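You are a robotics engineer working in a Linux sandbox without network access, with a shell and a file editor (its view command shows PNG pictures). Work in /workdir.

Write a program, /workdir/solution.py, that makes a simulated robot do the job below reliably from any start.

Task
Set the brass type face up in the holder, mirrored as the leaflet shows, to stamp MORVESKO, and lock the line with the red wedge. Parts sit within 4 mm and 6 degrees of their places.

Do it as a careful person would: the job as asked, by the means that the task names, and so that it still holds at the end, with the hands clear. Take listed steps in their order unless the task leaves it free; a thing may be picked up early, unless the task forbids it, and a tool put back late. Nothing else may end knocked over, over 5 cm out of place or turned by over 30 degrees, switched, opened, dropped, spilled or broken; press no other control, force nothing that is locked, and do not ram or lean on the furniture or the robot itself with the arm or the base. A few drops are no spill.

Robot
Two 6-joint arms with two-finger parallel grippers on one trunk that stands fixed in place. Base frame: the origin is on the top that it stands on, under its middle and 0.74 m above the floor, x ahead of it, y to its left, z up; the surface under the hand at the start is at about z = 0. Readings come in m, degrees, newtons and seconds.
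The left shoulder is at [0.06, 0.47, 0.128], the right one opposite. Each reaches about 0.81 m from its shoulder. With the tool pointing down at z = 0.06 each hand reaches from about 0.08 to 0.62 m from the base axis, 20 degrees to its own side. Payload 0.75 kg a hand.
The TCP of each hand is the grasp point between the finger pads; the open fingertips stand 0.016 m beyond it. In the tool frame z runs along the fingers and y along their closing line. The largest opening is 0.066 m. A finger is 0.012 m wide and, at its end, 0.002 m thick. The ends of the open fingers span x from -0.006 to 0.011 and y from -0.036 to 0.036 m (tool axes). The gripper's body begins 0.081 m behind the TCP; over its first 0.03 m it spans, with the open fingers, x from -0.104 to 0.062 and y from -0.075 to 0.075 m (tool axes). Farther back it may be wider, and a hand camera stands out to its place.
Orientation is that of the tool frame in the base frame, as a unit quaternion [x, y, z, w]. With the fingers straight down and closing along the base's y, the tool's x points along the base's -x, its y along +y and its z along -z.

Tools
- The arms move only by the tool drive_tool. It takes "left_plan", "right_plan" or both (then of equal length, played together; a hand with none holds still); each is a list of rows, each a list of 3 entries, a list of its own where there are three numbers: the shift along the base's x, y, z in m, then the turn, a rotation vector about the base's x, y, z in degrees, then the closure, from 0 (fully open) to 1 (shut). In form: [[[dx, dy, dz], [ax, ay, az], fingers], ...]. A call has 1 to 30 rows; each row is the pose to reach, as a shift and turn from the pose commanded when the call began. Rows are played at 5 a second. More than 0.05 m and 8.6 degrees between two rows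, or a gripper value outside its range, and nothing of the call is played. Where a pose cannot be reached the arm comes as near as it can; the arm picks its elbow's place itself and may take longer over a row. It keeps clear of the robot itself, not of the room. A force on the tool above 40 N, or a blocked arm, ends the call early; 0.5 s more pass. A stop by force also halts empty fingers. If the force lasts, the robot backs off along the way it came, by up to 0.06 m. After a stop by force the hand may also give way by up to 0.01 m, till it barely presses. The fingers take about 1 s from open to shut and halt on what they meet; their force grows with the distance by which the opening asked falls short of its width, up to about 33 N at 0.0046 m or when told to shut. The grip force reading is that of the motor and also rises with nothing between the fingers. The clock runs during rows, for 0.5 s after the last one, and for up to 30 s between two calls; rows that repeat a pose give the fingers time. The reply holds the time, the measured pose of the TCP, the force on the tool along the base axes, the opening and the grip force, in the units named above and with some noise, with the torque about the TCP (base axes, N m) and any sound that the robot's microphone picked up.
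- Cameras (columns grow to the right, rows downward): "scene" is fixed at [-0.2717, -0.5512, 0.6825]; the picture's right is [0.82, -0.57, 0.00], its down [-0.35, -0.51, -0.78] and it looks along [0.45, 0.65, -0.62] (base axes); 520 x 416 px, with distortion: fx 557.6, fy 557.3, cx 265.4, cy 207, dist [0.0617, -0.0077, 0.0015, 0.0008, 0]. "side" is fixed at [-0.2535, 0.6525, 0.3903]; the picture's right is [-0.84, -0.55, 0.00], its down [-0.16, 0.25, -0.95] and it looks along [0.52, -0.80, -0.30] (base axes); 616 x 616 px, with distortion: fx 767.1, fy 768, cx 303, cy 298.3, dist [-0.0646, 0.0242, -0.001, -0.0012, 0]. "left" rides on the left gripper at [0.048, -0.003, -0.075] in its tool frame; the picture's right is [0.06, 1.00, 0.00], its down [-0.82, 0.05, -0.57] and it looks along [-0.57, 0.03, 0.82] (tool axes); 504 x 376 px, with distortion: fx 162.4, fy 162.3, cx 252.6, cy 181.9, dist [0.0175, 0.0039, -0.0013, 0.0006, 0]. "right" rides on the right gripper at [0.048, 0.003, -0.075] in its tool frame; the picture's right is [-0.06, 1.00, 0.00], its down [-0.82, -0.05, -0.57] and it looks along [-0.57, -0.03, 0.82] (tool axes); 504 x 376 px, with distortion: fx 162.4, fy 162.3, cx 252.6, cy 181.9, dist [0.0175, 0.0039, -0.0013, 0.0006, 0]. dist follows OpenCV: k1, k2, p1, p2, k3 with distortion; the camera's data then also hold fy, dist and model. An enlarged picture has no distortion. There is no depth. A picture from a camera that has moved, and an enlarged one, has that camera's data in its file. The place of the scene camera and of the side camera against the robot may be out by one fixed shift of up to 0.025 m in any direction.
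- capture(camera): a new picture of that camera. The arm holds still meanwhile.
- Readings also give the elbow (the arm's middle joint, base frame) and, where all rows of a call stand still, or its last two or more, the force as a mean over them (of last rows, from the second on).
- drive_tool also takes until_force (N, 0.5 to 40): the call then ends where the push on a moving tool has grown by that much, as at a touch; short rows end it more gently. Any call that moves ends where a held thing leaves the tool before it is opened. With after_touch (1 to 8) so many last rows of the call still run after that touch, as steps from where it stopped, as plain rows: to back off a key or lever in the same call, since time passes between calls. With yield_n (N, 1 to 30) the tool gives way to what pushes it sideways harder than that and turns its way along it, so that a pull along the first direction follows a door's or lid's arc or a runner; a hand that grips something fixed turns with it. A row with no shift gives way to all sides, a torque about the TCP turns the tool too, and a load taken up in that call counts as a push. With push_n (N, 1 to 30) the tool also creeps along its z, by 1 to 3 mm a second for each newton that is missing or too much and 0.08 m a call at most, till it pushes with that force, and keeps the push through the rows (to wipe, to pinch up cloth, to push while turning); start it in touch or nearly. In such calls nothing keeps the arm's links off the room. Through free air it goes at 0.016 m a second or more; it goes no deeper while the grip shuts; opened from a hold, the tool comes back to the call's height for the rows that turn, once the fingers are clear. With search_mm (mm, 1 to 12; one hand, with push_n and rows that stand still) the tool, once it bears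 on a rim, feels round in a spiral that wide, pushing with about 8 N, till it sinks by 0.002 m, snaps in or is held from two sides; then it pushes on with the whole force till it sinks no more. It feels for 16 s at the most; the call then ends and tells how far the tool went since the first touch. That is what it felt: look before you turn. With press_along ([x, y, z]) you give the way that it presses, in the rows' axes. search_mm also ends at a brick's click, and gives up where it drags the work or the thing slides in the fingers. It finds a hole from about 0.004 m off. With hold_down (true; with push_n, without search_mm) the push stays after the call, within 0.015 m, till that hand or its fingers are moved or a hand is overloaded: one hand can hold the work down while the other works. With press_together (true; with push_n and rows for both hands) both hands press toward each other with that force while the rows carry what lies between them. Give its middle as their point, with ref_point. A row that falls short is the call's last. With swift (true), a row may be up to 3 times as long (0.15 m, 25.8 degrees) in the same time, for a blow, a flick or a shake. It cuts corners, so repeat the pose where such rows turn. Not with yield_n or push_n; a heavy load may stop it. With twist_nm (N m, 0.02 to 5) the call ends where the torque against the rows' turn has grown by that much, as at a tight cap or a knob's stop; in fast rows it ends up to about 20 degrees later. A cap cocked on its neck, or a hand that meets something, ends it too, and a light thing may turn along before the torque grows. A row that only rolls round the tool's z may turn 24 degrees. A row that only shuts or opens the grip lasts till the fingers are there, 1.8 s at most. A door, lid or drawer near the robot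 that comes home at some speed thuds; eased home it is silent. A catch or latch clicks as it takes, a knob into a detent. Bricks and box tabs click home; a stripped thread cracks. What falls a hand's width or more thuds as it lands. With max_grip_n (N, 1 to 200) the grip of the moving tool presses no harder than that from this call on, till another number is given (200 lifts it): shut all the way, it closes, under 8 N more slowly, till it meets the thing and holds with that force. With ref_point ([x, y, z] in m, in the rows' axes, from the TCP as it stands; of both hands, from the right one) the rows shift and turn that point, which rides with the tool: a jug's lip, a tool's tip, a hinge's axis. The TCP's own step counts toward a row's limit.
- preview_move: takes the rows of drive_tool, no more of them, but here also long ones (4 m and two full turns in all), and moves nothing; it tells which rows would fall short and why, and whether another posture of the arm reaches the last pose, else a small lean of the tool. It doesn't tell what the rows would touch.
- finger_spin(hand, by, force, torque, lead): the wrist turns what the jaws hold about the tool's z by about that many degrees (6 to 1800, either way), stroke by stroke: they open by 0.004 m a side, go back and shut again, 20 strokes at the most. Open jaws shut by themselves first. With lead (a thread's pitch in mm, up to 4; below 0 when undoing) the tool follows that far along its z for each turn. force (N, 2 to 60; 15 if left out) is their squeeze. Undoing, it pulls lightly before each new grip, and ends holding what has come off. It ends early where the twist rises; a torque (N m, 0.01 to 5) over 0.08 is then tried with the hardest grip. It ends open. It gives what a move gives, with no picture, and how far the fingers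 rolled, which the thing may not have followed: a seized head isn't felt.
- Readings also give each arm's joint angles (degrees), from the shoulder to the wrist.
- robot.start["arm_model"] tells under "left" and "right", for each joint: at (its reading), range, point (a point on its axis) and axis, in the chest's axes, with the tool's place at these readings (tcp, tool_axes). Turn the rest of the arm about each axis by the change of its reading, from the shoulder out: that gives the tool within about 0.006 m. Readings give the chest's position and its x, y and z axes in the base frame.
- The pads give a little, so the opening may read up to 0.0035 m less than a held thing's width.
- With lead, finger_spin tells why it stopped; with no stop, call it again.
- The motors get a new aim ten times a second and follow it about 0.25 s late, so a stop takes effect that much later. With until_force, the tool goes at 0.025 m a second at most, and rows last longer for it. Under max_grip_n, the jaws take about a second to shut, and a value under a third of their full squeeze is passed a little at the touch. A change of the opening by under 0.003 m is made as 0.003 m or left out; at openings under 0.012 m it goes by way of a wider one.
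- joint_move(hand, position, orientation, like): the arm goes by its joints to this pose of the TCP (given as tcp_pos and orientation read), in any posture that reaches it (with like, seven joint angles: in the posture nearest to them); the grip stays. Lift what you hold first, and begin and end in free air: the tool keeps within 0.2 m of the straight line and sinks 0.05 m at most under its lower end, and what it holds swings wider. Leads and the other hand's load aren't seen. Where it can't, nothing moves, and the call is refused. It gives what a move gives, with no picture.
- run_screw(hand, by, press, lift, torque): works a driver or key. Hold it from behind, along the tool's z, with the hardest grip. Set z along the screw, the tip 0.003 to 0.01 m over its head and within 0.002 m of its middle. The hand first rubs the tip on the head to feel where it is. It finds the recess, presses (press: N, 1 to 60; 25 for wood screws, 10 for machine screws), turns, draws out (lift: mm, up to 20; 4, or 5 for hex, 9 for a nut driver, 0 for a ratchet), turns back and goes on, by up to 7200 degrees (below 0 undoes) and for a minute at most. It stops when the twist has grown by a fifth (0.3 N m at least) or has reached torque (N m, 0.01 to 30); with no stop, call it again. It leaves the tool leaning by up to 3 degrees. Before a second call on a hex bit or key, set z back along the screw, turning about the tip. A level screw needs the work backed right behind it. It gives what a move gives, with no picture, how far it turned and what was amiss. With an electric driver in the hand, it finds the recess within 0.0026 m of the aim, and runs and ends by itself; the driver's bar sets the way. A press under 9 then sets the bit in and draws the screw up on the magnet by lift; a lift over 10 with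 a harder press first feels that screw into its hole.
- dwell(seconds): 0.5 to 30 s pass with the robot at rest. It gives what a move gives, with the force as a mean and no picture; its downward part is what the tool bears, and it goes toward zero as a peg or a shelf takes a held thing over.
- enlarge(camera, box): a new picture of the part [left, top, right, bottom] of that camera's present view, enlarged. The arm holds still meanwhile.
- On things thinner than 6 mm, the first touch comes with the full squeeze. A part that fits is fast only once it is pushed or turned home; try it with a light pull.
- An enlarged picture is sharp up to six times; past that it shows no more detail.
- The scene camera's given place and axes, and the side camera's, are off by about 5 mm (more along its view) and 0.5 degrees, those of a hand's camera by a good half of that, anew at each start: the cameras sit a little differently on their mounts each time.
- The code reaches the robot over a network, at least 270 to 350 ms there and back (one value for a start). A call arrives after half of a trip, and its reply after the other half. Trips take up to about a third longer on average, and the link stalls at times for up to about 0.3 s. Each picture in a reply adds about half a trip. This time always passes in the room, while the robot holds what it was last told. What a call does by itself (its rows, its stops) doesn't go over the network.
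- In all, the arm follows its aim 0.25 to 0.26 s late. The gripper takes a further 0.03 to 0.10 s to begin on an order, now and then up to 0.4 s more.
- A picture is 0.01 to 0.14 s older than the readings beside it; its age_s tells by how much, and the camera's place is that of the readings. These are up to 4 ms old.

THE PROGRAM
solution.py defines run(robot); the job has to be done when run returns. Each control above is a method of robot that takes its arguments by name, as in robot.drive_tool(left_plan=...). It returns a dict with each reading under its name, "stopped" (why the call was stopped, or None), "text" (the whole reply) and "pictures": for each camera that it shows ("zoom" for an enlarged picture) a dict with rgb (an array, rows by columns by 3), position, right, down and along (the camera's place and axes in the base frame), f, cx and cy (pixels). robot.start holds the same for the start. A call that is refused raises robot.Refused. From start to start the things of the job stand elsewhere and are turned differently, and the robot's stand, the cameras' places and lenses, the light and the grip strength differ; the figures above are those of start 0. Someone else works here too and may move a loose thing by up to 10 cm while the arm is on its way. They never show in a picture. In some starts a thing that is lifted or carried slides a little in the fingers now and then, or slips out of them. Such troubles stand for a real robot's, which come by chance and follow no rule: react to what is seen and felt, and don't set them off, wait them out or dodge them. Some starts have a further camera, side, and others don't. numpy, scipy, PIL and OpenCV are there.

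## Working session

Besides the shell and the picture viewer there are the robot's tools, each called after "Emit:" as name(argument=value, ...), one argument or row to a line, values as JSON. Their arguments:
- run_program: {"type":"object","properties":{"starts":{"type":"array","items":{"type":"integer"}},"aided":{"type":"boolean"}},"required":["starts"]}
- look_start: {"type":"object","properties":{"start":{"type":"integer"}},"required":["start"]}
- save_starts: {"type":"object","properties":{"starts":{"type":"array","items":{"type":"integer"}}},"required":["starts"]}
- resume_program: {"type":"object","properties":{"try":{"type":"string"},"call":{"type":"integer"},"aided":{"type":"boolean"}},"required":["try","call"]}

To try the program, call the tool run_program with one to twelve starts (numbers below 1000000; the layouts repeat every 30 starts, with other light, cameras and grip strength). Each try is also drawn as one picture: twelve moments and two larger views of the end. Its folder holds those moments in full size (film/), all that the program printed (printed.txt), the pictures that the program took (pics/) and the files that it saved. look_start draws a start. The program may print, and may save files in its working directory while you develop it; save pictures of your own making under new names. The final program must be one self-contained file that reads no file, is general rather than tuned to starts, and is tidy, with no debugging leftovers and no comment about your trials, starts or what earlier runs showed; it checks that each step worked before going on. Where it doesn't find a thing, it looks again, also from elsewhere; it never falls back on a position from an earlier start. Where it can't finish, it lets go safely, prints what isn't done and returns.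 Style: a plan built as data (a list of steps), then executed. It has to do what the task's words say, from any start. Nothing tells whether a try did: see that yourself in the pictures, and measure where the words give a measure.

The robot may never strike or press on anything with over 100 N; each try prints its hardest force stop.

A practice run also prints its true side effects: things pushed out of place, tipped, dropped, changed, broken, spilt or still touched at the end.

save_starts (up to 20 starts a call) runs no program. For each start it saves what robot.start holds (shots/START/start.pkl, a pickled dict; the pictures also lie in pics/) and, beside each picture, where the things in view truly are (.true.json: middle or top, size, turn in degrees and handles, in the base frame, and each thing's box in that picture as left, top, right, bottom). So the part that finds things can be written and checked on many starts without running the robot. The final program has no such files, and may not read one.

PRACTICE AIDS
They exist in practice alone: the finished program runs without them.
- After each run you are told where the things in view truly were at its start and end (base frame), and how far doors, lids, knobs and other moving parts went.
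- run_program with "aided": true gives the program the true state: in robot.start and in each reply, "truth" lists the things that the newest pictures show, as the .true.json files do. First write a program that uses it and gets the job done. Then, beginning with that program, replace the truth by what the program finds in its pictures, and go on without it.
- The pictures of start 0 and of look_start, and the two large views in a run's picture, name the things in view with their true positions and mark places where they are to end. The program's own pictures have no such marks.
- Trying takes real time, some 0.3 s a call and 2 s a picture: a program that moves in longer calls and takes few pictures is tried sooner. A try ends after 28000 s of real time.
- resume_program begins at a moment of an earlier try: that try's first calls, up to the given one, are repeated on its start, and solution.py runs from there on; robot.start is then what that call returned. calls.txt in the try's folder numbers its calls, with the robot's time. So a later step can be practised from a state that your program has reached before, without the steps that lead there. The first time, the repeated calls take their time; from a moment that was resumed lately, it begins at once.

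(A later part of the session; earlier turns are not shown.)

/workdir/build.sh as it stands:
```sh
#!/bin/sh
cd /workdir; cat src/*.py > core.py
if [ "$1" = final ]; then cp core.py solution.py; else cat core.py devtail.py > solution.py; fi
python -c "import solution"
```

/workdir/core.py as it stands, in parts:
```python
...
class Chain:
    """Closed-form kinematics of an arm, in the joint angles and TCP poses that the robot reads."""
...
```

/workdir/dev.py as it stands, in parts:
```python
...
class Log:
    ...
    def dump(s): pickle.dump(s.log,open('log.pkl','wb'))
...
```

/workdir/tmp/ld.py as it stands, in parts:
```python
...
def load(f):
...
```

Emit:
run_program(
  starts=[67,68,69,70,71,72,73,74,75,76,77,78],
)

```text
start 67: the program ran to its end; ended at 1028 s after 648 calls; force stops 0; side effects: none; picture: runs/021_start67/film.png
truly, at the start (base frame, m): brass type middle [0.176, 0.169, 0.01], turned 173.0 degrees; brass type middle [0.371, 0.26, 0.024], turned 38.0 degrees; brass type middle [0.421, -0.201, 0.024], turned -94.0 degrees; brass type middle [0.374, -0.279, 0.024], turned -180.0 degrees; brass type middle [0.373, 0.136, 0.024], turned 51.0 degrees; brass type middle [0.25, -0.367, 0.024], turned -85.0 degrees; brass type middle [0.429, 0.106, 0.024], turned 36.0 degrees; brass type middle [0.317, -0.2, 0.024], turned -70.0 degrees; locking wedge middle [0.192, -0.189, 0.009], turned 90.0 degrees; spare type middle [0.268, -0.168, 0.024], turned -90.0 degrees; spare type middle [0.268, 0.164, 0.024], turned -90.0 degrees; spare type middle [0.338, 0.216, 0.024], turned -90.0 degrees; foil type holder middle [0.324, -0.028, 0.024], turned -90.0 degrees; foil type board middle [0.326, -0.028, 0.01], turned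 -90.0 degrees; foil type leaflet middle [0.6, -0.032, 0.133], turned -92.0 degrees
truly, at the end (base frame, m): brass type middle [0.271, -0.094, 0.036], turned -90.0 degrees; brass type middle [0.271, 0.016, 0.036], turned -90.0 degrees; brass type middle [0.271, -0.059, 0.036], turned -90.0 degrees; brass type middle [0.271, -0.044, 0.036], turned -90.0 degrees; brass type middle [0.271, -0.029, 0.036], turned -90.0 degrees; brass type middle [0.271, -0.015, 0.036], turned -90.0 degrees; brass type middle [0.272, -0.001, 0.036], turned -90.0 degrees; brass type middle [0.271, -0.075, 0.036], turned -90.0 degrees; locking wedge middle [0.272, 0.034, 0.034], turned 90.0 degrees; spare type middle [0.338, 0.216, 0.024], turned -90.0 degrees; spare type middle [0.268, 0.164, 0.024], turned -90.0 degrees; spare type middle [0.268, -0.168, 0.024], turned -90.0 degrees; beeswax tin middle [0.656, 0.532, 0.025], turned -75.0 degrees; waxed thread cone middle [0.666, -0.608, 0.064], turned 40.0 degrees
Done: move the arms aside
Done: survey the bench
Done: sight the fingertips
Done: read the types
Done: set the M
Done: set the O
Done: set the R
Done: set the V
Done: set the E
Done: set the S
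Done: set the K
Done: set the O
Done: put in the wedge
Done: push the wedge home
Done: check the spare types
Done: inspect the line
Done: take the hands clear

start 68: the program ran to its end; ended at 1727 s after 1064 calls; force stops 0; side effects: none; picture: runs/021_start68/film.png
truly, at the start (base frame, m): brass type middle [0.273, 0.147, 0.024], turned 109.0 degrees; brass type middle [0.181, 0.115, 0.009], turned -90.0 degrees; brass type middle [0.318, 0.153, 0.024], turned 120.0 degrees; brass type middle [0.281, -0.302, 0.024], turned -23.0 degrees; brass type middle [0.429, 0.072, 0.024], turned 86.0 degrees; brass type middle [0.213, -0.17, 0.024], turned 94.0 degrees; brass type middle [0.398, 0.137, 0.024], turned 134.0 degrees; brass type middle [0.43, -0.129, 0.024], turned 65.0 degrees; locking wedge middle [0.335, -0.317, 0.022], turned 81.0 degrees; spare type middle [0.268, -0.118, 0.024], turned -90.0 degrees; spare type middle [0.338, 0.266, 0.024], turned -90.0 degrees; spare type middle [0.268, 0.214, 0.024], turned -90.0 degrees; foil type holder middle [0.324, 0.022, 0.024], turned -90.0 degrees; foil type board middle [0.326, 0.022, 0.01], turned -90.0 degrees; foil type leaflet middle [0.591, -0.034, 0.133], turned -94.0 degrees
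truly, at the end (base frame, m): brass type middle [0.271, -0.044, 0.036], turned -90.0 degrees; brass type middle [0.272, 0.066, 0.036], turned -90.0 degrees; brass type middle [0.271, -0.01, 0.036], turned -90.0 degrees; brass type middle [0.271, 0.006, 0.036], turned -90.0 degrees; brass type middle [0.271, 0.021, 0.036], turned -90.0 degrees; brass type middle [0.271, 0.034, 0.036], turned -90.0 degrees; brass type middle [0.272, 0.049, 0.036], turned -90.0 degrees; brass type middle [0.271, -0.026, 0.036], turned -90.0 degrees; locking wedge middle [0.272, 0.084, 0.034], turned 90.0 degrees; spare type middle [0.338, 0.266, 0.024], turned -90.0 degrees; spare type middle [0.268, 0.214, 0.024], turned -90.0 degrees; spare type middle [0.268, -0.118, 0.024], turned -90.0 degrees; waxed thread cone middle [0.666, -0.558, 0.064], turned 40.0 degrees
Done: move the arms aside
Done: survey the bench
Done: sight the fingertips
Done: read the types
Trouble: stopped in row 4 (left hand): the held thing left the tool; the commanded pose is now the measured one
Trouble: stopped in row 14 (left hand): the held thing left the tool; the commanded pose is now the measured one
Trouble: the unread type is not where it was
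Done: set the M
Done: set the O
Trouble: stopped in row 2 (left hand): the held thing left the tool; the commanded pose is now the measured one
Done: set the R
Trouble: stopped in row 4 (right hand): the held thing left the tool; the commanded pose is now the measured one
Done: set the V
Done: set the E
Trouble: stopped in row 4 (right hand): the held thing left the tool; the commanded pose is now the measured one
Done: set the S
Done: set the K
Done: set the O
Done: put in the wedge
Done: push the wedge home
Done: check the spare types
Done: inspect the line
Done: take the hands clear

start 69: the program ran to its end; ended at 810 s after 541 calls; force stops 0; side effects: none; picture: runs/021_start69/film.png
truly, at the start (base frame, m): brass type middle [0.246, 0.245, 0.024], turned 36.0 degrees; brass type middle [0.233, -0.209, 0.024], turned 88.0 degrees; brass type middle [0.437, -0.219, 0.024], turned 47.0 degrees; brass type middle [0.212, -0.331, 0.024], turned 117.0 degrees; brass type middle [0.418, -0.062, 0.024], turned -12.0 degrees; brass type middle [0.374, -0.365, 0.024], turned 146.0 degrees; brass type middle [0.412, 0.082, 0.024], turned 119.0 degrees; brass type middle [0.317, -0.241, 0.024], turned -95.0 degrees; locking wedge middle [0.416, -0.383, 0.022], turned 151.0 degrees; spare type middle [0.268, 0.114, 0.024], turned -90.0 degrees; spare type middle [0.338, 0.166, 0.024], turned -90.0 degrees; spare type middle [0.268, -0.218, 0.024], turned -90.0 degrees; foil type holder middle [0.324, -0.078, 0.024], turned -90.0 degrees; foil type board middle [0.326, -0.078, 0.01], turned -90.0 degrees; foil type leaflet middle [0.603, -0.139, 0.133], turned -86.0 degrees
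truly, at the end (base frame, m): brass type middle [0.271, -0.143, 0.036], turned -90.0 degrees; brass type middle [0.271, -0.034, 0.036], turned -90.0 degrees; brass type middle [0.271, -0.109, 0.036], turned -90.0 degrees; brass type middle [0.271, -0.093, 0.036], turned -90.0 degrees; brass type middle [0.271, -0.079, 0.036], turned -90.0 degrees; brass type middle [0.271, -0.065, 0.036], turned -90.0 degrees; brass type middle [0.271, -0.05, 0.036], turned -90.0 degrees; brass type middle [0.271, -0.125, 0.036], turned -90.0 degrees; locking wedge middle [0.271, -0.014, 0.034], turned -90.0 degrees; spare type middle [0.268, -0.218, 0.024], turned -90.0 degrees; spare type middle [0.338, 0.166, 0.024], turned -90.0 degrees; spare type middle [0.268, 0.114, 0.024], turned -90.0 degrees; foil type holder middle [0.324, -0.078, 0.024], turned -90.0 degrees; beeswax tin middle [0.656, 0.482, 0.025], turned -75.0 degrees; foil type board middle [0.326, -0.078, 0.01], turned -90.0 degrees
Done: move the arms aside
Done: survey the bench
Done: sight the fingertips
Done: read the types
Done: set the M
Done: set the O
Done: set the R
Done: set the V
Done: set the E
Trouble: stopped in row 4 (right hand): the held thing left the tool; the commanded pose is now the measured one
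Done: set the S
Done: set the K
Trouble: the O has slid in the fingers
Done: set the O
Done: put in the wedge
Done: push the wedge home
Done: check the spare types
Done: inspect the line
Done: take the hands clear

start 70: the program ran to its end; ended at 429 s after 274 calls; force stops 0; side effects: none; picture: runs/021_start70/film.png
truly, at the start (base frame, m): brass type middle [0.184, 0.113, 0.01], turned -116.0 degrees; brass type middle [0.261, 0.26, 0.024], turned -96.0 degrees; brass type middle [0.385, -0.261, 0.024], turned 158.0 degrees; brass type middle [0.418, -0.314, 0.024], turned -83.0 degrees; brass type middle [0.359, 0.044, 0.024], turned -102.0 degrees; brass type middle [0.357, -0.343, 0.024], turned -143.0 degrees; brass type middle [0.421, -0.121, 0.024], turned 128.0 degrees; brass type middle [0.357, -0.207, 0.024], turned 61.0 degrees; locking wedge middle [0.412, -0.382, 0.022], turned 74.0 degrees; foil type holder middle [0.324, -0.078, 0.024], turned -90.0 degrees; spare type middle [0.268, 0.114, 0.024], turned -90.0 degrees; foil type board middle [0.326, -0.078, 0.01], turned -90.0 degrees; spare type middle [0.338, 0.166, 0.024], turned -90.0 degrees; spare type middle [0.268, -0.218, 0.024], turned -90.0 degrees; foil type leaflet middle [0.574, -0.111, 0.133], turned -87.0 degrees
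truly, at the end (base frame, m): brass type middle [0.286, 0.048, 0.022], turned -44.0 degrees; brass type middle [0.261, 0.26, 0.024], turned -96.0 degrees; brass type middle [0.385, -0.261, 0.024], turned 158.0 degrees; brass type middle [0.418, -0.314, 0.024], turned -83.0 degrees; brass type middle [0.359, 0.044, 0.024], turned -102.0 degrees; brass type middle [0.357, -0.343, 0.024], turned -143.0 degrees; brass type middle [0.421, -0.121, 0.024], turned 128.0 degrees; brass type middle [0.357, -0.207, 0.024], turned 61.0 degrees; locking wedge middle [0.412, -0.382, 0.022], turned 74.0 degrees; spare type middle [0.268, 0.114, 0.024], turned -90.0 degrees; spare type middle [0.338, 0.166, 0.024], turned -90.0 degrees; foil type holder middle [0.324, -0.078, 0.024], turned -90.0 degrees; foil type board middle [0.326, -0.078, 0.01], turned -90.0 degrees; spare type middle [0.268, -0.218, 0.024], turned -90.0 degrees; foil type leaflet middle [0.574, -0.111, 0.133], turned -87.0 degrees
Done: move the arms aside
Done: survey the bench
Done: sight the fingertips
Done: read the types
Trouble: a pose is out of reach
Trouble: a pose is out of reach
Trouble: a pose is out of reach
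Trouble: a pose is out of reach
Trouble: a pose is out of reach
Trouble: a pose is out of reach
Trouble: a pose is out of reach
Trouble: a pose is out of reach
Trouble: a pose is out of reach
Trouble: a pose is out of reach
Trouble: a pose is out of reach
Trouble: a pose is out of reach
Trouble: a pose is out of reach
Trouble: a pose is out of reach
Trouble: a pose is out of reach
Trouble: a pose is out of reach
Trouble: a pose is out of reach
Trouble: a pose is out of reach
Trouble: a pose is out of reach
Trouble: a pose is out of reach
Stopped because a pose is out of reach. Not done: set the M; set the O; set the R; set the V; set the E; set the S; set the K; set the O; put in the wedge; push the wedge home; check the spare types; inspect the line; take the hands clear

start 71: the program ran to its end; ended at 722 s after 502 calls; force stops 0; side effects: none; picture: runs/021_start71/film.png
truly, at the start (base frame, m): brass type middle [0.333, 0.243, 0.024], turned 135.0 degrees; brass type middle [0.16, 0.077, 0.024], turned -114.0 degrees; brass type middle [0.374, -0.189, 0.024], turned -96.0 degrees; brass type middle [0.243, -0.277, 0.024], turned 100.0 degrees; brass type middle [0.32, 0.121, 0.024], turned -155.0 degrees; brass type middle [0.16, -0.291, 0.024], turned 0.0 degrees; brass type middle [0.337, 0.168, 0.024], turned 92.0 degrees; brass type middle [0.348, -0.231, 0.024], turned 135.0 degrees; locking wedge middle [0.256, -0.358, 0.022], turned 166.0 degrees; spare type middle [0.218, -0.168, 0.024], turned -90.0 degrees; foil type holder middle [0.274, -0.028, 0.024], turned -90.0 degrees; foil type board middle [0.276, -0.028, 0.01], turned -90.0 degrees; spare type middle [0.288, 0.216, 0.024], turned -90.0 degrees; foil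 type leaflet middle [0.541, -0.047, 0.133], turned -84.0 degrees; spare type middle [0.218, 0.164, 0.024], turned -90.0 degrees
truly, at the end (base frame, m): brass type middle [0.221, -0.093, 0.036], turned -90.0 degrees; brass type middle [0.221, 0.016, 0.036], turned -90.0 degrees; brass type middle [0.222, -0.059, 0.036], turned -90.0 degrees; brass type middle [0.221, -0.044, 0.036], turned -90.0 degrees; brass type middle [0.221, -0.029, 0.036], turned -90.0 degrees; brass type middle [0.221, -0.015, 0.036], turned -90.0 degrees; brass type middle [0.222, 0.0, 0.036], turned -90.0 degrees; brass type middle [0.221, -0.075, 0.036], turned -90.0 degrees; locking wedge middle [0.222, 0.036, 0.034], turned 90.0 degrees; spare type middle [0.288, 0.216, 0.024], turned -90.0 degrees; spare type middle [0.218, -0.168, 0.024], turned -90.0 degrees; spare type middle [0.218, 0.164, 0.024], turned -90.0 degrees; waxed thread cone middle [0.616, -0.608, 0.064], turned 40.0 degrees
Done: move the arms aside
Done: survey the bench
Done: sight the fingertips
Done: read the types
Done: set the M
Done: set the O
Done: set the R
Done: set the V
Done: set the E
Done: set the S
Done: set the K
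Done: set the O
Done: put in the wedge
Done: push the wedge home
Done: check the spare types
Done: inspect the line
Done: take the hands clear

start 72: the program ran to its end; ended at 731 s after 514 calls; force stops 0; side effects: none; picture: runs/021_start72/film.png
truly, at the start (base frame, m): brass type middle [0.333, 0.224, 0.024], turned -47.0 degrees; brass type middle [0.225, 0.289, 0.024], turned -83.0 degrees; brass type middle [0.334, -0.192, 0.024], turned -47.0 degrees; brass type middle [0.324, -0.259, 0.024], turned 67.0 degrees; brass type middle [0.38, -0.135, 0.024], turned -9.0 degrees; brass type middle [0.25, -0.201, 0.024], turned -21.0 degrees; brass type middle [0.33, 0.14, 0.024], turned 167.0 degrees; brass type middle [0.309, -0.151, 0.024], turned 37.0 degrees; locking wedge middle [0.372, -0.311, 0.022], turned -47.0 degrees; spare type middle [0.288, 0.216, 0.024], turned -90.0 degrees; spare type middle [0.218, 0.164, 0.024], turned -90.0 degrees; spare type middle [0.218, -0.168, 0.024], turned -90.0 degrees; foil type holder middle [0.274, -0.028, 0.024], turned -90.0 degrees; foil type board middle [0.276, -0.028, 0.01], turned -90.0 degrees; foil type leaflet middle [0.527, -0.097, 0.133], turned -95.0 degrees
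truly, at the end (base frame, m): brass type middle [0.221, -0.093, 0.036], turned -90.0 degrees; brass type middle [0.221, 0.016, 0.036], turned -90.0 degrees; brass type middle [0.221, -0.059, 0.036], turned -90.0 degrees; brass type middle [0.221, -0.043, 0.036], turned -90.0 degrees; brass type middle [0.221, -0.029, 0.036], turned -90.0 degrees; brass type middle [0.221, -0.015, 0.036], turned -90.0 degrees; brass type middle [0.221, 0.0, 0.036], turned -90.0 degrees; brass type middle [0.221, -0.075, 0.036], turned -90.0 degrees; locking wedge middle [0.221, 0.035, 0.034], turned 90.0 degrees; spare type middle [0.288, 0.216, 0.024], turned -90.0 degrees; spare type middle [0.218, 0.164, 0.024], turned -90.0 degrees; spare type middle [0.218, -0.168, 0.024], turned -90.0 degrees; beeswax tin middle [0.606, 0.532, 0.025], turned -75.0 degrees; waxed thread cone middle [0.616, -0.608, 0.064], turned 40.0 degrees
Done: move the arms aside
Done: survey the bench
Done: sight the fingertips
Done: read the types
Done: set the M
Done: set the O
Done: set the R
Done: set the V
Done: set the E
Done: set the S
Done: set the K
Done: set the O
Done: put in the wedge
Done: push the wedge home
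Done: check the spare types
Done: inspect the line
Done: take the hands clear

start 73: the program ran to its end; ended at 732 s after 483 calls; force stops 0; side effects: none; picture: runs/021_start73/film.png
truly, at the start (base frame, m): brass type middle [0.33, 0.23, 0.024], turned 117.0 degrees; brass type middle [0.164, 0.169, 0.024], turned -14.0 degrees; brass type middle [0.262, -0.244, 0.024], turned 148.0 degrees; brass type middle [0.213, -0.347, 0.024], turned 170.0 degrees; brass type middle [0.375, 0.042, 0.024], turned 97.0 degrees; brass type middle [0.327, -0.291, 0.024], turned -153.0 degrees; brass type middle [0.384, 0.189, 0.024], turned -176.0 degrees; brass type middle [0.327, -0.196, 0.024], turned 94.0 degrees; locking wedge middle [0.288, -0.33, 0.022], turned 5.0 degrees; spare type middle [0.288, 0.216, 0.024], turned -90.0 degrees; spare type middle [0.218, 0.164, 0.024], turned -90.0 degrees; spare type middle [0.218, -0.168, 0.024], turned -90.0 degrees; foil type holder middle [0.274, -0.028, 0.024], turned -90.0 degrees; foil type board middle [0.276, -0.028, 0.01], turned -90.0 degrees; foil type leaflet middle [0.549, -0.039, 0.133], turned -92.0 degrees
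truly, at the end (base frame, m): brass type middle [0.222, -0.093, 0.036], turned -90.0 degrees; brass type middle [0.222, 0.016, 0.036], turned -90.0 degrees; brass type middle [0.222, -0.059, 0.036], turned -90.0 degrees; brass type middle [0.221, -0.043, 0.036], turned -90.0 degrees; brass type middle [0.222, -0.029, 0.036], turned -90.0 degrees; brass type middle [0.221, -0.015, 0.036], turned -90.0 degrees; brass type middle [0.222, 0.0, 0.036], turned -90.0 degrees; brass type middle [0.221, -0.075, 0.036], turned -90.0 degrees; locking wedge middle [0.222, 0.036, 0.034], turned 90.0 degrees; spare type middle [0.288, 0.216, 0.024], turned -90.0 degrees; spare type middle [0.218, -0.168, 0.024], turned -90.0 degrees; spare type middle [0.218, 0.164, 0.024], turned -90.0 degrees; beeswax tin middle [0.606, 0.532, 0.025], turned -75.0 degrees; waxed thread cone middle [0.616, -0.608, 0.064], turned 40.0 degrees
Done: move the arms aside
Done: survey the bench
Done: sight the fingertips
Done: read the types
Done: set the M
Done: set the O
Done: set the R
Done: set the V
Done: set the E
Done: set the S
Done: set the K
Done: set the O
Done: put in the wedge
Done: push the wedge home
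Done: check the spare types
Done: inspect the line
Done: take the hands clear

start 74: the program ran to its end; ended at 904 s after 558 calls; force stops 0; side effects: none; picture: runs/021_start74/film.png
truly, at the start (base frame, m): brass type middle [0.143, 0.089, 0.024], turned -166.0 degrees; brass type middle [0.236, 0.26, 0.024], turned -10.0 degrees; brass type middle [0.305, -0.178, 0.024], turned 58.0 degrees; brass type middle [0.225, -0.268, 0.024], turned -13.0 degrees; brass type middle [0.279, 0.138, 0.024], turned -156.0 degrees; brass type middle [0.198, -0.345, 0.024], turned -14.0 degrees; brass type middle [0.277, 0.178, 0.024], turned 109.0 degrees; brass type middle [0.248, -0.197, 0.024], turned -38.0 degrees; locking wedge middle [0.126, -0.341, 0.022], turned 106.0 degrees; foil type leaflet middle [0.489, -0.053, 0.133], turned -95.0 degrees; spare type middle [0.168, -0.168, 0.024], turned -90.0 degrees; foil type board middle [0.226, -0.028, 0.01], turned -90.0 degrees; foil type holder middle [0.224, -0.028, 0.024], turned -90.0 degrees; spare type middle [0.238, 0.216, 0.024], turned -90.0 degrees; spare type middle [0.168, 0.164, 0.024], turned -90.0 degrees
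truly, at the end (base frame, m): brass type middle [0.171, -0.093, 0.036], turned -90.0 degrees; brass type middle [0.171, 0.016, 0.036], turned -90.0 degrees; brass type middle [0.171, -0.059, 0.036], turned -90.0 degrees; brass type middle [0.171, -0.043, 0.036], turned -90.0 degrees; brass type middle [0.172, -0.029, 0.036], turned -90.0 degrees; brass type middle [0.172, -0.015, 0.036], turned -90.0 degrees; brass type middle [0.171, 0.0, 0.036], turned -90.0 degrees; brass type middle [0.171, -0.075, 0.036], turned -90.0 degrees; locking wedge middle [0.172, 0.036, 0.034], turned -90.0 degrees; spare type middle [0.238, 0.216, 0.024], turned -90.0 degrees; beeswax tin middle [0.556, 0.532, 0.025], turned -75.0 degrees; spare type middle [0.168, 0.164, 0.024], turned -90.0 degrees; spare type middle [0.168, -0.168, 0.024], turned -90.0 degrees; waxed thread cone middle [0.566, -0.608, 0.064], turned 40.0 degrees
Done: move the arms aside
Done: survey the bench
Done: sight the fingertips
Done: read the types
Trouble: the M is not where it was
Done: set the M
Done: set the O
Done: set the R
Done: set the V
Done: set the E
Done: set the S
Done: set the K
Done: set the O
Done: put in the wedge
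Done: push the wedge home
Done: check the spare types
Done: inspect the line
Done: take the hands clear

start 75: the program ran to its end; ended at 711 s after 492 calls; force stops 0; side effects: none; picture: runs/021_start75/film.png
truly, at the start (base frame, m): brass type middle [0.379, 0.262, 0.024], turned 134.0 degrees; brass type middle [0.211, 0.185, 0.024], turned 149.0 degrees; brass type middle [0.438, -0.03, 0.024], turned -119.0 degrees; brass type middle [0.365, -0.347, 0.024], turned 50.0 degrees; brass type middle [0.355, 0.129, 0.024], turned 57.0 degrees; brass type middle [0.365, -0.287, 0.024], turned -80.0 degrees; brass type middle [0.399, 0.172, 0.024], turned -118.0 degrees; brass type middle [0.415, -0.151, 0.024], turned -29.0 degrees; locking wedge middle [0.302, -0.313, 0.022], turned -28.0 degrees; foil type holder middle [0.324, -0.028, 0.024], turned -90.0 degrees; foil type board middle [0.326, -0.028, 0.01], turned -90.0 degrees; spare type middle [0.268, -0.168, 0.024], turned -90.0 degrees; spare type middle [0.268, 0.164, 0.024], turned -90.0 degrees; spare type middle [0.338, 0.216, 0.024], turned -90.0 degrees; foil type leaflet middle [0.574, -0.116, 0.133], turned -91.0 degrees
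truly, at the end (base frame, m): brass type middle [0.271, -0.093, 0.036], turned -90.0 degrees; brass type middle [0.272, 0.016, 0.036], turned -90.0 degrees; brass type middle [0.271, -0.059, 0.036], turned -90.0 degrees; brass type middle [0.271, -0.043, 0.036], turned -90.0 degrees; brass type middle [0.271, -0.029, 0.036], turned -90.0 degrees; brass type middle [0.271, -0.015, 0.036], turned -90.0 degrees; brass type middle [0.271, 0.0, 0.036], turned -90.0 degrees; brass type middle [0.271, -0.075, 0.036], turned -90.0 degrees; locking wedge middle [0.271, 0.036, 0.034], turned 90.0 degrees; spare type middle [0.338, 0.216, 0.024], turned -90.0 degrees; spare type middle [0.268, 0.164, 0.024], turned -90.0 degrees; spare type middle [0.268, -0.168, 0.024], turned -90.0 degrees; beeswax tin middle [0.656, 0.532, 0.025], turned -75.0 degrees; waxed thread cone middle [0.666, -0.608, 0.064], turned 40.0 degrees
Done: move the arms aside
Done: survey the bench
Done: sight the fingertips
Done: read the types
Done: set the M
Done: set the O
Done: set the R
Done: set the V
Done: set the E
Done: set the S
Done: set the K
Done: set the O
Done: put in the wedge
Done: push the wedge home
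Done: check the spare types
Done: inspect the line
Done: take the hands clear

start 76: the program ran to its end; ended at 1115 s after 682 calls; force stops 0; side effects: none; picture: runs/021_start76/film.png
truly, at the start (base frame, m): brass type middle [0.142, 0.167, 0.024], turned -56.0 degrees; brass type middle [0.121, -0.106, 0.024], turned -152.0 degrees; brass type middle [0.329, -0.004, 0.024], turned 92.0 degrees; brass type middle [0.137, -0.253, 0.024], turned 136.0 degrees; brass type middle [0.269, 0.145, 0.024], turned -58.0 degrees; brass type middle [0.276, -0.289, 0.024], turned 81.0 degrees; brass type middle [0.313, 0.159, 0.024], turned -173.0 degrees; brass type middle [0.211, 0.161, 0.024], turned 161.0 degrees; locking wedge middle [0.316, -0.257, 0.022], turned -98.0 degrees; spare type middle [0.238, 0.266, 0.024], turned -90.0 degrees; foil type leaflet middle [0.472, 0.043, 0.133], turned -91.0 degrees; spare type middle [0.168, 0.214, 0.024], turned -90.0 degrees; spare type middle [0.168, -0.118, 0.024], turned -90.0 degrees; foil type board middle [0.226, 0.022, 0.01], turned -90.0 degrees; foil type holder middle [0.224, 0.022, 0.024], turned -90.0 degrees; beeswax tin middle [0.556, 0.582, 0.025], turned -75.0 degrees
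truly, at the end (base frame, m): brass type middle [0.172, -0.044, 0.036], turned -90.0 degrees; brass type middle [0.172, -0.026, 0.036], turned -90.0 degrees; brass type middle [0.172, -0.01, 0.036], turned -90.0 degrees; brass type middle [0.172, 0.006, 0.036], turned -90.0 degrees; brass type middle [0.171, 0.021, 0.036], turned -90.0 degrees; brass type middle [0.172, 0.034, 0.036], turned -90.0 degrees; brass type middle [0.172, 0.049, 0.036], turned -90.0 degrees; brass type middle [0.172, 0.065, 0.036], turned -90.0 degrees; locking wedge middle [0.172, 0.084, 0.034], turned 90.0 degrees; spare type middle [0.238, 0.266, 0.024], turned -90.0 degrees; spare type middle [0.168, 0.214, 0.024], turned -90.0 degrees; waxed thread cone middle [0.566, -0.558, 0.064], turned 40.0 degrees; beeswax tin middle [0.556, 0.582, 0.025], turned -75.0 degrees; spare type middle [0.168, -0.118, 0.024], turned -90.0 degrees
Done: move the arms aside
Done: survey the bench
Done: sight the fingertips
Done: read the types
Trouble: stopped in row 1 (left hand): the held thing left the tool; the commanded pose is now the measured one
Done: set the M
Done: set the O
Done: set the R
Done: set the V
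Done: set the E
Done: set the S
Done: set the K
Done: set the O
Done: put in the wedge
Done: push the wedge home
Done: check the spare types
Done: inspect the line
Done: take the hands clear

start 77: the program ran to its end; ended at 1295 s after 861 calls; force stops 0; side effects: none; picture: runs/021_start77/film.png
truly, at the start (base frame, m): brass type middle [0.265, 0.142, 0.024], turned 127.0 degrees; brass type middle [0.18, 0.202, 0.009], turned 68.0 degrees; brass type middle [0.425, 0.015, 0.024], turned 138.0 degrees; brass type middle [0.272, -0.217, 0.024], turned -113.0 degrees; brass type middle [0.422, 0.17, 0.024], turned -140.0 degrees; brass type middle [0.177, -0.282, 0.007], turned -119.0 degrees; brass type middle [0.349, 0.133, 0.024], turned 176.0 degrees; brass type middle [0.403, -0.122, 0.024], turned 26.0 degrees; locking wedge middle [0.232, -0.09, 0.022], turned 127.0 degrees; foil type holder middle [0.324, 0.022, 0.024], turned -90.0 degrees; spare type middle [0.268, -0.118, 0.024], turned -90.0 degrees; foil type board middle [0.326, 0.022, 0.01], turned -90.0 degrees; spare type middle [0.268, 0.214, 0.024], turned -90.0 degrees; spare type middle [0.338, 0.266, 0.024], turned -90.0 degrees; foil type leaflet middle [0.601, 0.114, 0.133], turned -86.0 degrees; box clutch middle [0.256, 0.022, -0.174], turned -90.0 degrees
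truly, at the end (base frame, m): brass type middle [0.272, -0.044, 0.036], turned -90.0 degrees; brass type middle [0.272, 0.066, 0.036], turned -90.0 degrees; brass type middle [0.272, -0.01, 0.036], turned -90.0 degrees; brass type middle [0.271, 0.006, 0.036], turned -90.0 degrees; brass type middle [0.272, 0.021, 0.036], turned -90.0 degrees; brass type middle [0.272, 0.034, 0.036], turned -90.0 degrees; brass type middle [0.272, 0.049, 0.036], turned -90.0 degrees; brass type middle [0.272, -0.026, 0.036], turned -90.0 degrees; locking wedge middle [0.272, 0.085, 0.034], turned -90.0 degrees; spare type middle [0.338, 0.266, 0.024], turned -90.0 degrees; spare type middle [0.268, 0.214, 0.024], turned -90.0 degrees; spare type middle [0.269, -0.118, 0.024], turned -90.0 degrees; waxed thread cone middle [0.666, -0.558, 0.064], turned 40.0 degrees
Done: move the arms aside
Done: survey the bench
Done: sight the fingertips
Done: read the types
Done: set the M
Done: set the O
Trouble: the R has slid in the fingers
Done: set the R
Trouble: stopped in row 6 (right hand): the held thing left the tool; the commanded pose is now the measured one
Done: set the V
Done: set the E
Trouble: the S is not where it was
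Done: set the S
Done: set the K
Done: set the O
Done: put in the wedge
Done: push the wedge home
Trouble: the T is not where it was
Done: check the spare types
Done: inspect the line
Done: take the hands clear

start 78: the program ran to its end; ended at 1567 s after 992 calls; force stops 0; side effects: none; picture: runs/021_start78/film.png
truly, at the start (base frame, m): brass type middle [0.19, 0.146, 0.016], turned -142.0 degrees; brass type middle [0.18, 0.203, 0.009], turned -100.0 degrees; brass type middle [0.41, -0.116, 0.024], turned 50.0 degrees; brass type middle [0.182, -0.168, 0.008], turned 79.0 degrees; brass type middle [0.322, 0.225, 0.024], turned 41.0 degrees; brass type middle [0.417, -0.243, 0.024], turned -157.0 degrees; brass type middle [0.422, 0.064, 0.024], turned 161.0 degrees; brass type middle [0.335, -0.088, 0.024], turned -79.0 degrees; locking wedge middle [0.409, -0.278, 0.022], turned -83.0 degrees; spare type middle [0.268, -0.118, 0.024], turned -90.0 degrees; foil type holder middle [0.324, 0.022, 0.024], turned -90.0 degrees; foil type board middle [0.326, 0.022, 0.01], turned -90.0 degrees; spare type middle [0.268, 0.214, 0.024], turned -90.0 degrees; spare type middle [0.338, 0.266, 0.024], turned -90.0 degrees; foil type leaflet middle [0.594, 0.011, 0.133], turned -83.0 degrees
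truly, at the end (base frame, m): brass type middle [0.271, -0.044, 0.036], turned -90.0 degrees; brass type middle [0.271, 0.066, 0.036], turned -90.0 degrees; brass type middle [0.271, -0.009, 0.036], turned -90.0 degrees; brass type middle [0.271, 0.006, 0.036], turned -90.0 degrees; brass type middle [0.271, 0.021, 0.036], turned -90.0 degrees; brass type middle [0.271, 0.035, 0.036], turned -90.0 degrees; brass type middle [0.271, 0.049, 0.036], turned -90.0 degrees; brass type middle [0.271, -0.025, 0.036], turned -90.0 degrees; locking wedge middle [0.272, 0.084, 0.034], turned 90.0 degrees; spare type middle [0.338, 0.266, 0.024], turned -90.0 degrees; spare type middle [0.268, 0.214, 0.024], turned -90.0 degrees; spare type middle [0.268, -0.118, 0.024], turned -90.0 degrees; waxed thread cone middle [0.666, -0.558, 0.064], turned 40.0 degrees
Done: move the arms aside
Done: survey the bench
Done: sight the fingertips
Done: read the types
Done: set the M
Done: set the O
Done: set the R
Done: set the V
Done: set the E
Trouble: the S has slid in the fingers
Done: set the S
Done: set the K
Done: set the O
Done: put in the wedge
Done: push the wedge home
Done: check the spare types
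Done: inspect the line
Done: take the hands clear
```

```bash
cd /workdir && md5sum solution.py && ls runs/021_start70 && sed -n 215,280p runs/021_start70/calls.txt | cut -c1-420
```

```text
9b8404b92dcfc5a9e9eb9bf7fd688322  solution.py
calls.txt
film
film.png
pics
printed.txt
solution.py
215 348.7 s drive_tool
216 350.0 s joint_move
217 352.9 s drive_tool
218 354.8 s drive_tool
219 356.0 s drive_tool
220 357.1 s joint_move
221 358.1 s drive_tool
222 359.5 s drive_tool
223 360.6 s joint_move
224 361.7 s drive_tool
225 363.5 s drive_tool
226 364.6 s joint_move
227 365.7 s drive_tool
228 367.4 s drive_tool
229 368.5 s joint_move
230 369.7 s drive_tool
231 371.4 s drive_tool
232 372.5 s joint_move
233 373.6 s drive_tool
234 375.2 s drive_tool
235 376.3 s joint_move
236 377.4 s drive_tool
237 379.0 s drive_tool
238 380.1 s joint_move
239 381.2 s drive_tool
240 382.9 s drive_tool
241 384.0 s joint_move
242 385.1 s drive_tool
243 386.8 s drive_tool
244 387.9 s joint_move
245 389.1 s drive_tool
246 390.8 s drive_tool
247 391.9 s joint_move
248 393.0 s drive_tool
249 394.6 s drive_tool
250 395.7 s joint_move
251 396.8 s drive_tool
252 398.4 s drive_tool
253 399.6 s joint_move
254 400.7 s drive_tool
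255 402.3 s drive_tool
256 403.4 s joint_move
257 404.5 s drive_tool
258 406.1 s drive_tool
259 407.2 s joint_move
260 408.4 s drive_tool
261 410.1 s drive_tool
262 411.1 s joint_move
263 412.3 s drive_tool
264 414.0 s drive_tool
265 415.1 s joint_move
266 416.2 s drive_tool
267 419.1 s drive_tool
268 420.6 s drive_tool
269 422.6 s drive_tool
270 423.7 s joint_move
271 424.9 s drive_tool
272 426.3 s drive_tool
273 427.4 s joint_move
274 428.4 s drive_tool
```

View /workdir/runs/021_start70/film.png

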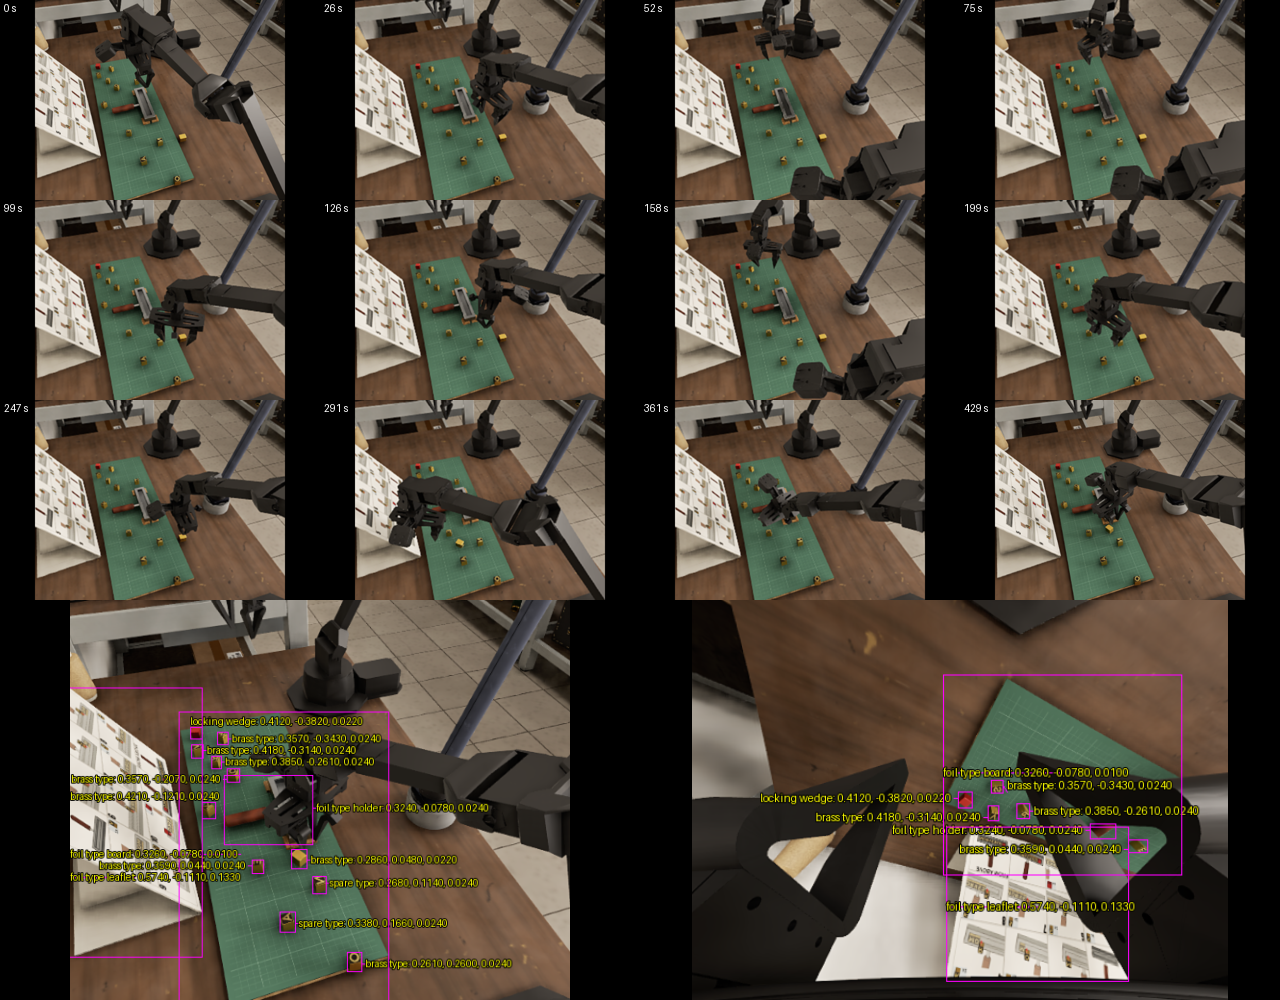

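```bash
cd /workdir && cp solution.py tmp/final_021.py && cp -r src tmp/src_021 && ./build.sh && echo built
```

```text
built
```

Emit:
run_program(
  starts=[70],
)

```text
start 70: the program ran to its end; ended at 958 s after 613 calls; force stops 0; side effects: none; picture: runs/022_start70/film.png
truly, at the start (base frame, m): brass type middle [0.184, 0.113, 0.01], turned -116.0 degrees; brass type middle [0.261, 0.26, 0.024], turned -96.0 degrees; brass type middle [0.385, -0.261, 0.024], turned 158.0 degrees; brass type middle [0.418, -0.314, 0.024], turned -83.0 degrees; brass type middle [0.359, 0.044, 0.024], turned -102.0 degrees; brass type middle [0.357, -0.343, 0.024], turned -143.0 degrees; brass type middle [0.421, -0.121, 0.024], turned 128.0 degrees; brass type middle [0.357, -0.207, 0.024], turned 61.0 degrees; locking wedge middle [0.412, -0.382, 0.022], turned 74.0 degrees; foil type holder middle [0.324, -0.078, 0.024], turned -90.0 degrees; spare type middle [0.268, 0.114, 0.024], turned -90.0 degrees; foil type board middle [0.326, -0.078, 0.01], turned -90.0 degrees; spare type middle [0.338, 0.166, 0.024], turned -90.0 degrees; spare type middle [0.268, -0.218, 0.024], turned -90.0 degrees; foil type leaflet middle [0.574, -0.111, 0.133], turned -87.0 degrees
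truly, at the end (base frame, m): brass type middle [0.271, -0.143, 0.036], turned -90.0 degrees; brass type middle [0.271, -0.034, 0.036], turned -90.0 degrees; brass type middle [0.271, -0.109, 0.036], turned -90.0 degrees; brass type middle [0.271, -0.093, 0.036], turned -90.0 degrees; brass type middle [0.271, -0.079, 0.036], turned -90.0 degrees; brass type middle [0.271, -0.065, 0.036], turned -90.0 degrees; brass type middle [0.271, -0.05, 0.036], turned -90.0 degrees; brass type middle [0.271, -0.125, 0.036], turned -90.0 degrees; locking wedge middle [0.271, -0.014, 0.034], turned 90.0 degrees; spare type middle [0.268, -0.218, 0.024], turned -90.0 degrees; spare type middle [0.338, 0.166, 0.024], turned -90.0 degrees; spare type middle [0.268, 0.114, 0.024], turned -90.0 degrees; foil type holder middle [0.324, -0.078, 0.024], turned -90.0 degrees; foil type board middle [0.326, -0.078, 0.01], turned -90.0 degrees
Trouble: the O is not where it was
Trouble: stopped in row 5 (right hand): the held thing left the tool; the commanded pose is now the measured one
troubles 2 time 958 origin [254.1 365. ] calls 613 real 996 cpu 30
```

```bash
cd /workdir && sed -n 185,222p runs/021_start70/calls.txt | tr '\n' ';'; ls runs/021_start70/pics | tail -12; ls runs/021_start70/film
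cat > solution.py <<'E'
import pickle
def run(robot):
    s={k:v for k,v in robot.start.items() if k not in('pictures',)}
    pickle.dump(s,open('s.pkl','wb'))
    print(s['text'])
E
```

```text
185 281.7 s drive_tool;186 282.0 s capture;187 282.6 s enlarge;188 284.2 s drive_tool;189 290.4 s drive_tool;190 290.6 s capture;191 291.3 s enlarge;192 297.4 s drive_tool;193 302.6 s drive_tool;194 307.2 s drive_tool;195 308.9 s drive_tool;196 310.7 s drive_tool;197 311.0 s capture;198 311.6 s enlarge;199 313.4 s drive_tool;200 314.6 s drive_tool;201 316.8 s drive_tool;202 318.1 s drive_tool;203 319.4 s drive_tool;204 320.8 s drive_tool;205 323.2 s drive_tool;206 324.9 s drive_tool;207 331.0 s drive_tool;208 333.6 s drive_tool;209 335.1 s drive_tool;210 335.4 s capture;211 339.7 s drive_tool;212 342.5 s drive_tool;213 345.4 s drive_tool;214 347.4 s drive_tool;215 348.7 s drive_tool;216 350.0 s joint_move;217 352.9 s drive_tool;218 354.8 s drive_tool;219 356.0 s drive_tool;220 357.1 s joint_move;221 358.1 s drive_tool;222 359.5 s drive_tool;220_zoom.json
220_zoom.png
223_left.json
223_left.png
225_zoom.json
225_zoom.png
232_left.json
232_left.png
233_zoom.json
233_zoom.png
246_left.json
246_left.png
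00_0s.png
01_26s.png
02_52s.png
03_75s.png
04_99s.png
05_126s.png
06_158s.png
07_199s.png
08_247s.png
09_291s.png
10_361s.png
11_429s.png
```

Emit:
resume_program(
  try="021_start70",
  call=214,
)

```text
start 70: the program ran to its end; ended at 348 s after 0 calls; force stops 0; side effects: type m is still touched; picture: runs/023_start70/film.png
truly, at the start (base frame, m): brass type middle [0.184, 0.113, 0.01], turned -116.0 degrees; brass type middle [0.261, 0.26, 0.024], turned -96.0 degrees; brass type middle [0.385, -0.261, 0.024], turned 158.0 degrees; brass type middle [0.418, -0.314, 0.024], turned -83.0 degrees; brass type middle [0.359, 0.044, 0.024], turned -102.0 degrees; brass type middle [0.357, -0.343, 0.024], turned -143.0 degrees; brass type middle [0.421, -0.121, 0.024], turned 128.0 degrees; brass type middle [0.357, -0.207, 0.024], turned 61.0 degrees; locking wedge middle [0.412, -0.382, 0.022], turned 74.0 degrees; foil type holder middle [0.324, -0.078, 0.024], turned -90.0 degrees; spare type middle [0.268, 0.114, 0.024], turned -90.0 degrees; foil type board middle [0.326, -0.078, 0.01], turned -90.0 degrees; spare type middle [0.338, 0.166, 0.024], turned -90.0 degrees; spare type middle [0.268, -0.218, 0.024], turned -90.0 degrees; foil type leaflet middle [0.574, -0.111, 0.133], turned -87.0 degrees
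truly, at the end (base frame, m): brass type middle [0.359, -0.018, 0.03], turned -59.0 degrees; brass type middle [0.261, 0.26, 0.024], turned -96.0 degrees; brass type middle [0.385, -0.261, 0.024], turned 158.0 degrees; brass type middle [0.418, -0.314, 0.024], turned -83.0 degrees; brass type middle [0.359, 0.044, 0.024], turned -102.0 degrees; brass type middle [0.357, -0.343, 0.024], turned -143.0 degrees; brass type middle [0.421, -0.121, 0.024], turned 128.0 degrees; brass type middle [0.357, -0.207, 0.024], turned 61.0 degrees; locking wedge middle [0.412, -0.382, 0.022], turned 74.0 degrees; foil type board middle [0.326, -0.078, 0.01], turned -90.0 degrees; foil type holder middle [0.324, -0.078, 0.024], turned -90.0 degrees; spare type middle [0.268, 0.114, 0.024], turned -90.0 degrees; spare type middle [0.338, 0.166, 0.024], turned -90.0 degrees; spare type middle [0.268, -0.218, 0.024], turned -90.0 degrees; foil type leaflet middle [0.574, -0.111, 0.133], turned -87.0 degrees
t: 347.4
left_tcp_pos: [0.3451, -0.0221, 0.0437]
left_orientation: [0.475, 0.773, -0.204, 0.367]
left_force: [0.7, -2.1, -2.3]
left_ft_torque: [0.16, -0.08, 0.08]
left_gripper_width: 0.017
left_gripper_force: 33.5
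left_joint angles: [59.6, 27.0, 0.0, 103.7, 114.2, 0.8, -117.3]
left_elbow: [0.1562, 0.3071, 0.3682]
left hand out of reach, approached as far as the arm can: row 6 (row 6: joint 6 at its end (1 is at the shoulder); short by 0.005 m and 0.0 degrees)
right_tcp_pos: [0.2666, -0.4576, 0.2211]
right_orientation: [-0.269, 0.963, -0.021, -0.002]
right_force: [-0.9, -0.6, -0.7]
right_ft_torque: [0.02, 0.03, -0.02]
right_gripper_width: 0.066
right_gripper_force: 0.0
right_joint angles: [5.8, -29.1, 0.0, 118.8, -2.5, 90.2, -25.5]
right_elbow: [-0.0331, -0.4801, 0.4189]
left joints allow a turn about the tool's z of: [20.0, -350.0]
chest position: [0.0, -0.0002, 0.1281]
chest axes: [[1.0, 0.0, 0.0], [0.0, 1.0, 0.0], [0.0, 0.0, 1.0]]
```

```bash
cd /workdir && ls runs | tail -3 && ls runs/023_start70 && python - <<'E'
import pickle,numpy as np
s=pickle.load(open('shots/0/start.pkl','rb'))
for n in('left','right'):
    m=s['arm_model'][n]; print(n,m['at']); print(m['range'])
import core
c=core.Chain(s,'left'); print(c.low/core.DEG,c.high/core.DEG,c.bend/core.DEG)
E
cat solution.py
```

```text
021_start78
022_start70
023_start70
calls.txt
film
film.png
printed.txt
s.pkl
solution.py
left [60.74, 19.29, 0.0, 54.74, 0.02, 106.9, 60.43]
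[[-175.0, 175.0], [-104.0, 70.0], [0.0, 0.0], [2.0, 178.0], [-175.0, 175.0], [-105.0, 126.0], [-175.0, 175.0]]
right [50.54, 7.98, 0.0, 79.9, 0.01, 92.88, 50.14]
[[-175.0, 175.0], [-104.0, 70.0], [0.0, 0.0], [2.0, 178.0], [-175.0, 175.0], [-105.0, 126.0], [-175.0, 175.0]]
[-172.         -101.           41.22552704 -172.         -102.
 -172.        ] [172.  67. 175. 172. 123. 172.] 11.225527037232574
import pickle
def run(robot):
    s={k:v for k,v in robot.start.items() if k not in('pictures',)}
    pickle.dump(s,open('s.pkl','wb'))
    print(s['text'])
```

Emit:
resume_program(
  try="021_start70",
  call=221,
)

```text
start 70: the program ran to its end; ended at 358 s after 0 calls; force stops 0; side effects: type m is still touched; type m does not stay where it was left; picture: runs/024_start70/film.png
truly, at the start (base frame, m): brass type middle [0.184, 0.113, 0.01], turned -116.0 degrees; brass type middle [0.261, 0.26, 0.024], turned -96.0 degrees; brass type middle [0.385, -0.261, 0.024], turned 158.0 degrees; brass type middle [0.418, -0.314, 0.024], turned -83.0 degrees; brass type middle [0.359, 0.044, 0.024], turned -102.0 degrees; brass type middle [0.357, -0.343, 0.024], turned -143.0 degrees; brass type middle [0.421, -0.121, 0.024], turned 128.0 degrees; brass type middle [0.357, -0.207, 0.024], turned 61.0 degrees; locking wedge middle [0.412, -0.382, 0.022], turned 74.0 degrees; foil type holder middle [0.324, -0.078, 0.024], turned -90.0 degrees; spare type middle [0.268, 0.114, 0.024], turned -90.0 degrees; foil type board middle [0.326, -0.078, 0.01], turned -90.0 degrees; spare type middle [0.338, 0.166, 0.024], turned -90.0 degrees; spare type middle [0.268, -0.218, 0.024], turned -90.0 degrees; foil type leaflet middle [0.574,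 -0.111, 0.133], turned -87.0 degrees
truly, at the end (base frame, m): brass type middle [0.353, -0.016, 0.07], turned -58.0 degrees; brass type middle [0.261, 0.26, 0.024], turned -96.0 degrees; brass type middle [0.385, -0.261, 0.024], turned 158.0 degrees; brass type middle [0.418, -0.314, 0.024], turned -83.0 degrees; brass type middle [0.359, 0.044, 0.024], turned -102.0 degrees; brass type middle [0.357, -0.343, 0.024], turned -143.0 degrees; brass type middle [0.421, -0.121, 0.024], turned 128.0 degrees; brass type middle [0.357, -0.207, 0.024], turned 61.0 degrees; locking wedge middle [0.412, -0.382, 0.022], turned 74.0 degrees; foil type board middle [0.326, -0.078, 0.01], turned -90.0 degrees; foil type holder middle [0.324, -0.078, 0.024], turned -90.0 degrees; spare type middle [0.268, 0.114, 0.024], turned -90.0 degrees; spare type middle [0.338, 0.166, 0.024], turned -90.0 degrees; spare type middle [0.268, -0.218, 0.024], turned -90.0 degrees; foil type leaflet middle [0.574, -0.111, 0.133], turned -87.0 degrees
t: 358.1
left_tcp_pos: [0.3439, -0.0192, 0.0857]
left_orientation: [0.468, 0.783, -0.193, 0.361]
left_force: [0.5, -0.5, 1.7]
left_ft_torque: [-0.12, 0.02, 0.01]
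left_gripper_width: 0.017
left_gripper_force: 33.5
left_joint angles: [60.2, 21.8, 0.0, 101.9, 173.2, -8.1, -175.3]
left_elbow: [0.1432, 0.3251, 0.3852]
left hand out of reach, approached as far as the arm can: row 1 (row 1: joint 4, 6 at its end (1 is at the shoulder); short by 0.019 m and 4.0 degrees)
right_tcp_pos: [0.2666, -0.4576, 0.2211]
right_orientation: [-0.269, 0.963, -0.021, -0.002]
right_force: [-0.9, -0.6, -0.7]
right_ft_torque: [0.02, 0.03, -0.02]
right_gripper_width: 0.066
right_gripper_force: 0.0
right_joint angles: [5.8, -29.1, 0.0, 118.8, -2.5, 90.2, -25.5]
right_elbow: [-0.0331, -0.4801, 0.4189]
left joints allow a turn about the tool's z of: [0.0, -350.0]
chest position: [0.0, -0.0002, 0.1281]
chest axes: [[1.0, 0.0, 0.0], [0.0, 1.0, 0.0], [0.0, 0.0, 1.0]]
```

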